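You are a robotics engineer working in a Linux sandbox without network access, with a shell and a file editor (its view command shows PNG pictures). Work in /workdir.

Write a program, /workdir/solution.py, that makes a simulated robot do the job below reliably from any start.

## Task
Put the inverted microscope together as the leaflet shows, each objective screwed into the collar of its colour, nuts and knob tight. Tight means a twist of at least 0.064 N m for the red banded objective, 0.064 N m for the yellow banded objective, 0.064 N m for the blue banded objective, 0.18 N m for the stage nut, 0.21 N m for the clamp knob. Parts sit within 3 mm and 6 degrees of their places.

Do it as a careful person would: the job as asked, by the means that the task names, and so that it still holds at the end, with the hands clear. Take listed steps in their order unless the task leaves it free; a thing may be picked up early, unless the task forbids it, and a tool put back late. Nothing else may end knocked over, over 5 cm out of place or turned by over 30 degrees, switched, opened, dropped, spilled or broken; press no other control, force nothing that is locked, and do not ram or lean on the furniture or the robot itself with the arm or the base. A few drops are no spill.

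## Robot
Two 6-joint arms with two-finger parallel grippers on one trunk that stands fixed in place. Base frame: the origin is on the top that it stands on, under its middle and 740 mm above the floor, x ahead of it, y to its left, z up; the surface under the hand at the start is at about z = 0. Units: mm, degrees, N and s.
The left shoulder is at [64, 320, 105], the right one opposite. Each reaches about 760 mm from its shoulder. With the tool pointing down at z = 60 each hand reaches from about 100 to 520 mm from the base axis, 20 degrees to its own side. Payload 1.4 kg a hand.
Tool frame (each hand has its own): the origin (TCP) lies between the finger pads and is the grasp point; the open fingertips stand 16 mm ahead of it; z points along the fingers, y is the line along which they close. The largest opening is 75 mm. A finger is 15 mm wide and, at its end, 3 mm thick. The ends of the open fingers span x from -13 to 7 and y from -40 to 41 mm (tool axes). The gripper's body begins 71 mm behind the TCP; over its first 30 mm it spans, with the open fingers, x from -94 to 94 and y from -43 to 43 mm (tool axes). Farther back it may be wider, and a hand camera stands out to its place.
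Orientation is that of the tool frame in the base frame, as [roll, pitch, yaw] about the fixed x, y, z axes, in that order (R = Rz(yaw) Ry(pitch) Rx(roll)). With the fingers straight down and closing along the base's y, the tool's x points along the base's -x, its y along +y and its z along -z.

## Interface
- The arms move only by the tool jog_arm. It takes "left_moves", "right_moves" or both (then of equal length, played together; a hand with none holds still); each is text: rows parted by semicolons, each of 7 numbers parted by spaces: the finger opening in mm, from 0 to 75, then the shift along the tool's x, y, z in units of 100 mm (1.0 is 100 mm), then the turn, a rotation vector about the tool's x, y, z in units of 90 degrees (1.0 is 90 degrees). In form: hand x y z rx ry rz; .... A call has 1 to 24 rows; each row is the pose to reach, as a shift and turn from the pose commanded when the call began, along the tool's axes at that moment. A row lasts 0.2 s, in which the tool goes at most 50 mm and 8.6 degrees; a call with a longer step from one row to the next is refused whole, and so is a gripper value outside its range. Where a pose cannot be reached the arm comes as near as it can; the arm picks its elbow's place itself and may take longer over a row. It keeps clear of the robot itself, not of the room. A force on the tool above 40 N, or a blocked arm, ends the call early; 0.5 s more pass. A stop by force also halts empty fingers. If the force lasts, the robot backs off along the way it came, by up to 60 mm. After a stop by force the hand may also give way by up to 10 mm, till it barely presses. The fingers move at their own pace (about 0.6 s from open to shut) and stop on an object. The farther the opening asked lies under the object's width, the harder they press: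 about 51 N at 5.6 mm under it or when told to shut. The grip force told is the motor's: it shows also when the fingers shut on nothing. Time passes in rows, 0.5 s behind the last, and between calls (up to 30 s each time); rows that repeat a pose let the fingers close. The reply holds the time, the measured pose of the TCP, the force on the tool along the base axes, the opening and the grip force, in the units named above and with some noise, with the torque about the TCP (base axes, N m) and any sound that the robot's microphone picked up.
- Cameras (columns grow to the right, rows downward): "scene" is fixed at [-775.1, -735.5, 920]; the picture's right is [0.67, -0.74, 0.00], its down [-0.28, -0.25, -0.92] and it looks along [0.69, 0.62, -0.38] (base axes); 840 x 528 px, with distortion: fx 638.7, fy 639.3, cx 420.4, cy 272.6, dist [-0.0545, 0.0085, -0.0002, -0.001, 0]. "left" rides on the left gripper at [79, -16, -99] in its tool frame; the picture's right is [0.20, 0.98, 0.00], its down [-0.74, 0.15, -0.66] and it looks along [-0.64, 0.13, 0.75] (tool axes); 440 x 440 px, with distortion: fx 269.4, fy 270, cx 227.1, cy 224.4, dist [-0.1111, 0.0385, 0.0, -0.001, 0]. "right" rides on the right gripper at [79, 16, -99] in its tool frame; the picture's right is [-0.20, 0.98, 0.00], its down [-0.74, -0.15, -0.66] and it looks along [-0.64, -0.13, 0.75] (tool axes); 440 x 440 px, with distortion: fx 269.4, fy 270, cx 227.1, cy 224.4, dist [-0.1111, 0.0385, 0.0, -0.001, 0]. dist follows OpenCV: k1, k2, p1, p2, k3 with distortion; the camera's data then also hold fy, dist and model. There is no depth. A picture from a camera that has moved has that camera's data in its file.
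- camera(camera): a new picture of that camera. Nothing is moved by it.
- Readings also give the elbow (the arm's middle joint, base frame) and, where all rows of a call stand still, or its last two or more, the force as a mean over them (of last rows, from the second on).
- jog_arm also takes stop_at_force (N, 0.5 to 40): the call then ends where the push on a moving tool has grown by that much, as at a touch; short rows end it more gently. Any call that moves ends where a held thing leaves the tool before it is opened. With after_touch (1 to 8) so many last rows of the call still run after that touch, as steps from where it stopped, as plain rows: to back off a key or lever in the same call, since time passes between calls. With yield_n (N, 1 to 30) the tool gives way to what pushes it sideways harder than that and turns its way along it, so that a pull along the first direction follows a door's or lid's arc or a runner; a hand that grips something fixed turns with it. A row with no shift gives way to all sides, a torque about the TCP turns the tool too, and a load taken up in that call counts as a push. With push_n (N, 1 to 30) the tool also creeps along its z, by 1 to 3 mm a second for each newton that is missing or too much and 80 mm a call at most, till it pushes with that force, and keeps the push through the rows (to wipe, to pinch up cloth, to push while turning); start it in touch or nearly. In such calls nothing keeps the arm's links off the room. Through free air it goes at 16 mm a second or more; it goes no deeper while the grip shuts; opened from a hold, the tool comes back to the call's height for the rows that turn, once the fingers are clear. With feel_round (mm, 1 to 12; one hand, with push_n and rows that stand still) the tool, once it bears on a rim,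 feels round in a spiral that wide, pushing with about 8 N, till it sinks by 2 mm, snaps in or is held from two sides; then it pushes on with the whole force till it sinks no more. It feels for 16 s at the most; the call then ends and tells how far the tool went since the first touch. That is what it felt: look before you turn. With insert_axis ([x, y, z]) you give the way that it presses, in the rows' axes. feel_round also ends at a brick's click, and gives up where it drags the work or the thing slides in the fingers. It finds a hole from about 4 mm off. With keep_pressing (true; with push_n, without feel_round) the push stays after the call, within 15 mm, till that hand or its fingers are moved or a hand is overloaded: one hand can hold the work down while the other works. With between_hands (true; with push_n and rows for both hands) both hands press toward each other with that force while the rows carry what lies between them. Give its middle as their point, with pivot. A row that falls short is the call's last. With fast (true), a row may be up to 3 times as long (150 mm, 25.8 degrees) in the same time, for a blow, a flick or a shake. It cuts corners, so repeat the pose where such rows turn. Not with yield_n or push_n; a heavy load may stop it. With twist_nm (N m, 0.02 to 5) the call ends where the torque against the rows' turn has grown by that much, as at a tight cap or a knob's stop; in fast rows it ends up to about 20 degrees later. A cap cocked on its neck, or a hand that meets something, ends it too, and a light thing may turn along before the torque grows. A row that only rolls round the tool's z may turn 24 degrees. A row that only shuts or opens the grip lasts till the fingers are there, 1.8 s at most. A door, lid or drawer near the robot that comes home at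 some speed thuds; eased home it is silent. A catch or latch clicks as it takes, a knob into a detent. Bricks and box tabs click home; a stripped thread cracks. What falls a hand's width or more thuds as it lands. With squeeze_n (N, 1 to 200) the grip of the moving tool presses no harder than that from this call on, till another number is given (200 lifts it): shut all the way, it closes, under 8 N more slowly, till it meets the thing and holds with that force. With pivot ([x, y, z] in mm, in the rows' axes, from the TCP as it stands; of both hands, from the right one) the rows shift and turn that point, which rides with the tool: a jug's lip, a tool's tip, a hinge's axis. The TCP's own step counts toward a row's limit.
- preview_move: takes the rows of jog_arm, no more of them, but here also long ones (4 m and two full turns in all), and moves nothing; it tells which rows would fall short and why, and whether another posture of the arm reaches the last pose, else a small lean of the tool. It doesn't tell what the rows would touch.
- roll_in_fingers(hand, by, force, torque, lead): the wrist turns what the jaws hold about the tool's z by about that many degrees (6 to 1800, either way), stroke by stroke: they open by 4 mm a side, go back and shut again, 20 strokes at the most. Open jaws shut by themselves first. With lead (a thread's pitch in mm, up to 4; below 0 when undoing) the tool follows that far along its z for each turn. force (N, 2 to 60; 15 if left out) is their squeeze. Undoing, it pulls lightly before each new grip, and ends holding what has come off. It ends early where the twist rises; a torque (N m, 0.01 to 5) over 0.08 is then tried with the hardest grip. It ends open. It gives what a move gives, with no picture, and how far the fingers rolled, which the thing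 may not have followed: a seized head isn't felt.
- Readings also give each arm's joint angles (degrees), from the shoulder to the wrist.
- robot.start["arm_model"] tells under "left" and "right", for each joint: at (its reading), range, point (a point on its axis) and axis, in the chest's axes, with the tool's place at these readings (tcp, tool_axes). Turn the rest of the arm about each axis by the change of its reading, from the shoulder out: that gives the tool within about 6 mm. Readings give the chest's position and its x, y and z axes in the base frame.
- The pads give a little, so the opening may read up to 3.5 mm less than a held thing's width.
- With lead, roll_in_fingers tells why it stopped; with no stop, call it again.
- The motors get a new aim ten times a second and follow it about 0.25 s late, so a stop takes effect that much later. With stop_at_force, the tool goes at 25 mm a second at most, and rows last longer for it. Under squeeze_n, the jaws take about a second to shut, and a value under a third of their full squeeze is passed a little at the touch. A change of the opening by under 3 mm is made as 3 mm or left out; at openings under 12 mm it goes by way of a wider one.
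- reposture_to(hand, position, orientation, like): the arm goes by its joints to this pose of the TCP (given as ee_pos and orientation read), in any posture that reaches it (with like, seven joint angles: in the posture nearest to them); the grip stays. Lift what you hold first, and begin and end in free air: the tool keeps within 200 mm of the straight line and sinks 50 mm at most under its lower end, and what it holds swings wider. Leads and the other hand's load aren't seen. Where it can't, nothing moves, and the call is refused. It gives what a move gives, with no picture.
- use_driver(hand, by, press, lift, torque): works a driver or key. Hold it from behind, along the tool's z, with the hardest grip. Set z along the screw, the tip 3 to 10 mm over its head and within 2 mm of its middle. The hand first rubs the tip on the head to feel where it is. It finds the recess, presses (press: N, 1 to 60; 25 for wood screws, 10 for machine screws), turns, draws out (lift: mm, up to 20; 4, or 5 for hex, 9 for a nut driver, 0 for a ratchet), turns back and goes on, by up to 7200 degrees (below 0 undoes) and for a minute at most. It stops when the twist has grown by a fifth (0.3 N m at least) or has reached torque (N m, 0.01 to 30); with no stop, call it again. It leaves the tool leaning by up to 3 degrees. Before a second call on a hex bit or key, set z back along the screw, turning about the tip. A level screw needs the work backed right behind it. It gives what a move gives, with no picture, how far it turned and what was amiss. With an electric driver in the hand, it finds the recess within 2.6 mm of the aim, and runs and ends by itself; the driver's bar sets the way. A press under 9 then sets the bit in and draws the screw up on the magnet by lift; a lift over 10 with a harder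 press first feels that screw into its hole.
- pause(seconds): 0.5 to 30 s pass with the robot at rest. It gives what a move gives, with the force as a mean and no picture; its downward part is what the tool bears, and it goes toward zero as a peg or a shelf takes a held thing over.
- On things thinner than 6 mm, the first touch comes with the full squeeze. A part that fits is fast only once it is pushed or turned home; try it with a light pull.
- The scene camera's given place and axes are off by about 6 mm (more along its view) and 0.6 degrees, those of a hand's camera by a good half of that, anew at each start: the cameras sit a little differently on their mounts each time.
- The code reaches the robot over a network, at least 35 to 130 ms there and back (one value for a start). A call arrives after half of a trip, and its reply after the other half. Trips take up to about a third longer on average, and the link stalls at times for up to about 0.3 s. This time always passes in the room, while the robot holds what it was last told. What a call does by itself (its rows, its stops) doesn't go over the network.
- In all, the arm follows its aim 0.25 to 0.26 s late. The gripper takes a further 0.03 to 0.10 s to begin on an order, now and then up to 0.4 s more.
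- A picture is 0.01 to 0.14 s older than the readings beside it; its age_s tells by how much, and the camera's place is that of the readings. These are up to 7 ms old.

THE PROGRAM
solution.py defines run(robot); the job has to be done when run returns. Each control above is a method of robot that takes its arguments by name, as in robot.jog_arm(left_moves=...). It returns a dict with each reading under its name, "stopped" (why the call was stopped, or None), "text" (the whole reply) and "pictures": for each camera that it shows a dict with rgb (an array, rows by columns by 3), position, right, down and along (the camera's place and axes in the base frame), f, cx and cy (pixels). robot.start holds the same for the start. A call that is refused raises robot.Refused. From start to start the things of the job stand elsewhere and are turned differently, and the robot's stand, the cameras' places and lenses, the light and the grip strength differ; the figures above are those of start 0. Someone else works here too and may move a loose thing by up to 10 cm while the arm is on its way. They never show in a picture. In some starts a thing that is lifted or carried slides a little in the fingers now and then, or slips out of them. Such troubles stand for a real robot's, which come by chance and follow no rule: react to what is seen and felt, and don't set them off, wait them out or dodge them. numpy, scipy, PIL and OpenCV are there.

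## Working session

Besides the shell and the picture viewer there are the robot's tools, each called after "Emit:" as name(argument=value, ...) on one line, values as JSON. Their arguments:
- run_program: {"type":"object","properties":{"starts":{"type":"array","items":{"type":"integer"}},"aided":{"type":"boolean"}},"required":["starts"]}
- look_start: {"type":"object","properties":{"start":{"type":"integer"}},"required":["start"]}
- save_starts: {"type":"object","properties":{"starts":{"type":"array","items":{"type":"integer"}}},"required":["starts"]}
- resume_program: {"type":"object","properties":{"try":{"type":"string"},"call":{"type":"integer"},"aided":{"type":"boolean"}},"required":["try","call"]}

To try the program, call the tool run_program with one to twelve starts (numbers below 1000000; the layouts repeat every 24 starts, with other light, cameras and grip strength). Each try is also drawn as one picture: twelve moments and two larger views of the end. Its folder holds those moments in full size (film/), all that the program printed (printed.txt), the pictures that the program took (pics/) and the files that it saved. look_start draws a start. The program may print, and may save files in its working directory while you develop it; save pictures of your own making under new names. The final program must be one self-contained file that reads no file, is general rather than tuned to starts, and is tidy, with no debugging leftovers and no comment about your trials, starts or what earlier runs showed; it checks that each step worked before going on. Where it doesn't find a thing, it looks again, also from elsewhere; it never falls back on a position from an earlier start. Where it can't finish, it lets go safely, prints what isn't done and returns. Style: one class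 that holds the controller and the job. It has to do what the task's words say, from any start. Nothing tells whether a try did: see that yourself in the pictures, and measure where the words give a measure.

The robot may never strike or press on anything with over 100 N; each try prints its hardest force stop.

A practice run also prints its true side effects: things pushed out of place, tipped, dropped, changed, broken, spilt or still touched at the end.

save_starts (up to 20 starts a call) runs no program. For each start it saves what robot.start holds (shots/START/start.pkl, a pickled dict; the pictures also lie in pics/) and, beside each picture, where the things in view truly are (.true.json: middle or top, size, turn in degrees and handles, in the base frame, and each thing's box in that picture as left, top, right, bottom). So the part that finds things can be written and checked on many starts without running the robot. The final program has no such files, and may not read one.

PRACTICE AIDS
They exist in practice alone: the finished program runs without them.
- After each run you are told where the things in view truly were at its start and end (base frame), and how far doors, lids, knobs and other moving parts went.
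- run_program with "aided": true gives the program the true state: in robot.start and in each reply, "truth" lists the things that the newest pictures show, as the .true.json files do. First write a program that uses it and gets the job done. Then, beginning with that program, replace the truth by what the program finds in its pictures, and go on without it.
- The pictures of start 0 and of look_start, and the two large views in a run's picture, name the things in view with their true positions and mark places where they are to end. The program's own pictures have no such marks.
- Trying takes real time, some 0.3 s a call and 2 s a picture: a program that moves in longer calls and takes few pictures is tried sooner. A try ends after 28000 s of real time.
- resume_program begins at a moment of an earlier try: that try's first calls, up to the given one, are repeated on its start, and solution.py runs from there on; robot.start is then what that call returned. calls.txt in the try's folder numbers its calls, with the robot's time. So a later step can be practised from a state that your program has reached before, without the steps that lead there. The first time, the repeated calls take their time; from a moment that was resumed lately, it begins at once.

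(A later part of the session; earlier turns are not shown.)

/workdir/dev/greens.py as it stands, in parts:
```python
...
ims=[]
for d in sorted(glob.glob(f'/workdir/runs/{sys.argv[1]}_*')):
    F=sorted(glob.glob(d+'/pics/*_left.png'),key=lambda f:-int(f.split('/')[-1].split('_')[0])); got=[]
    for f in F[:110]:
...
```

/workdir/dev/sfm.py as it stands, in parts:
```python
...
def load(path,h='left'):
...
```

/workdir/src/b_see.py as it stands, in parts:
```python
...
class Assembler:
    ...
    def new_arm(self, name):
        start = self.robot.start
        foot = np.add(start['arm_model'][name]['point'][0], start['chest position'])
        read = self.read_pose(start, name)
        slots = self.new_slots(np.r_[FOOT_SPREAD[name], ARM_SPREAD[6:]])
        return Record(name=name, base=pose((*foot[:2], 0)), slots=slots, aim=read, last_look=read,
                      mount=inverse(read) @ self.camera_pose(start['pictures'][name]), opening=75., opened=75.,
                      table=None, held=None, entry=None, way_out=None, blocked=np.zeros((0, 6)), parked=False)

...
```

View /workdir/v/b.png

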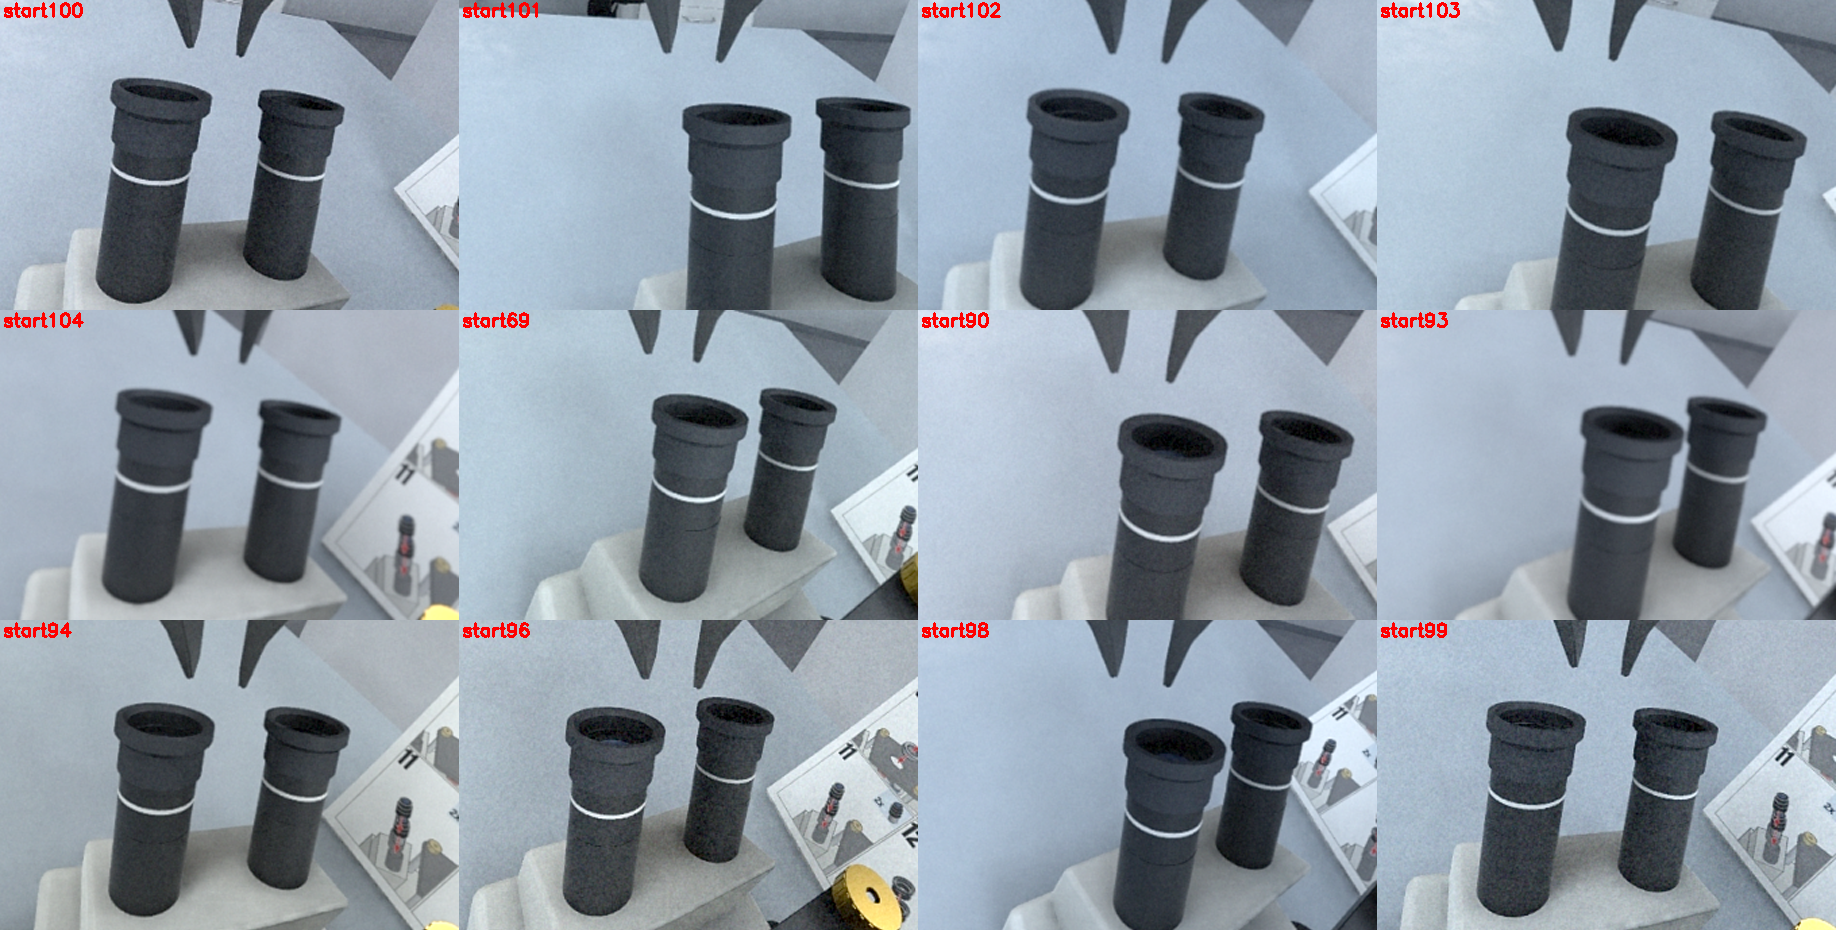

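View /workdir/v/a.png

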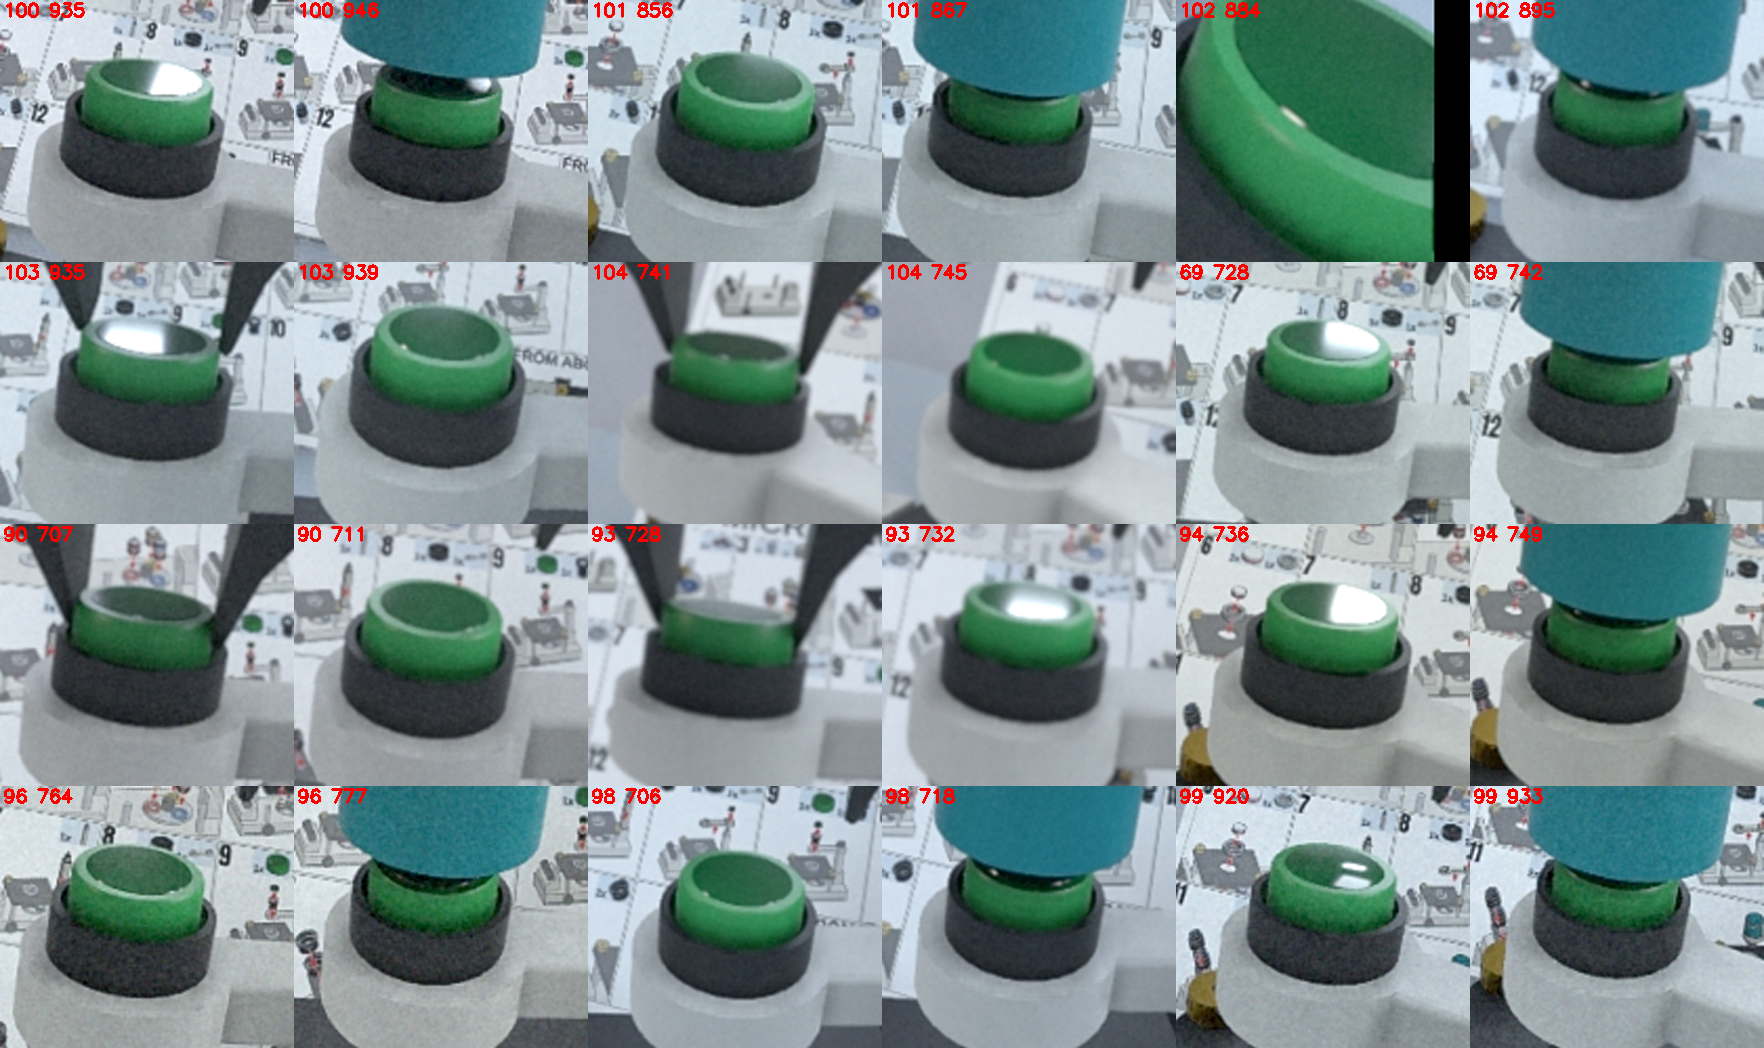

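```bash
cd /workdir/dev; cat > others.py <<'E'
import sys,glob,cv2,json,numpy as np
A,B=[],[]
def tile(f,box,s):
    im=cv2.imread(f).astype(np.float32); im=(np.clip(im/np.percentile(im[:250],95)*.85,0,1)**.7*255).astype('uint8')[:400][::-1,::-1][box[1]:box[3],box[0]:box[2]]
    im=cv2.resize(im,None,fx=s,fy=s,interpolation=cv2.INTER_CUBIC); cv2.putText(im,f.split('_')[1][5:-5].split('/')[0]+' '+f.split('/')[-1][:-9],(3,16),0,.6,(0,0,255),2); return im
for d in sorted(glob.glob(f'/workdir/runs/{sys.argv[1]}_*')):
    F=sorted(glob.glob(d+'/pics/*_left.png'),key=lambda f:int(f.split('/')[-1].split('_')[0])); a=b=None
    for f in F:
        im=cv2.imread(f).astype(np.float32)[:400][::-1,::-1]; c=im[200:330,140:300]; Bl,G,R=c[...,0],c[...,1],c[...,2]
        pink=((R>1.15*G)&(Bl>.95*G)&(R>Bl)&(R<1.9*G)).sum(); blue=((Bl>1.7*R)&(Bl>1.3*G)&(Bl>40)).sum(); red=((R>1.8*G)&(R>1.8*Bl)&(R>30)).sum()
        w=im[170:]; gold=((w[...,2]>2*w[...,0])&(w[...,1]>1.6*w[...,0])&(w[...,2]>40)).sum(); dark=np.median(im[300:340,150:290])/np.percentile(im,95)
        z=json.load(open(f[:-4]+'.json'))['position'][2]
        if pink>700 and gold>1500 and dark<.5 and z<260: b=f
        if blue>150 and red>150 and gold>150 and b is None: a=f
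    if a: A.append(tile(a,(90,170,350,370),1.7))
    if b: B.append(tile(b,(0,130,440,400),1))
for ims,name in((A,'a'),(B,'b')):
    cols=4; h,w=ims[0].shape[:2]; M=np.zeros((h*-(-len(ims)//cols),w*cols,3),'uint8')
    for k,i in enumerate(ims): M[h*(k//cols):h*(k//cols+1),w*(k%cols):w*(k%cols+1)]=i
    cv2.imwrite(f'/workdir/v/{name}.png',M)
E
python3 others.py 057
```

```text
(no output)
```

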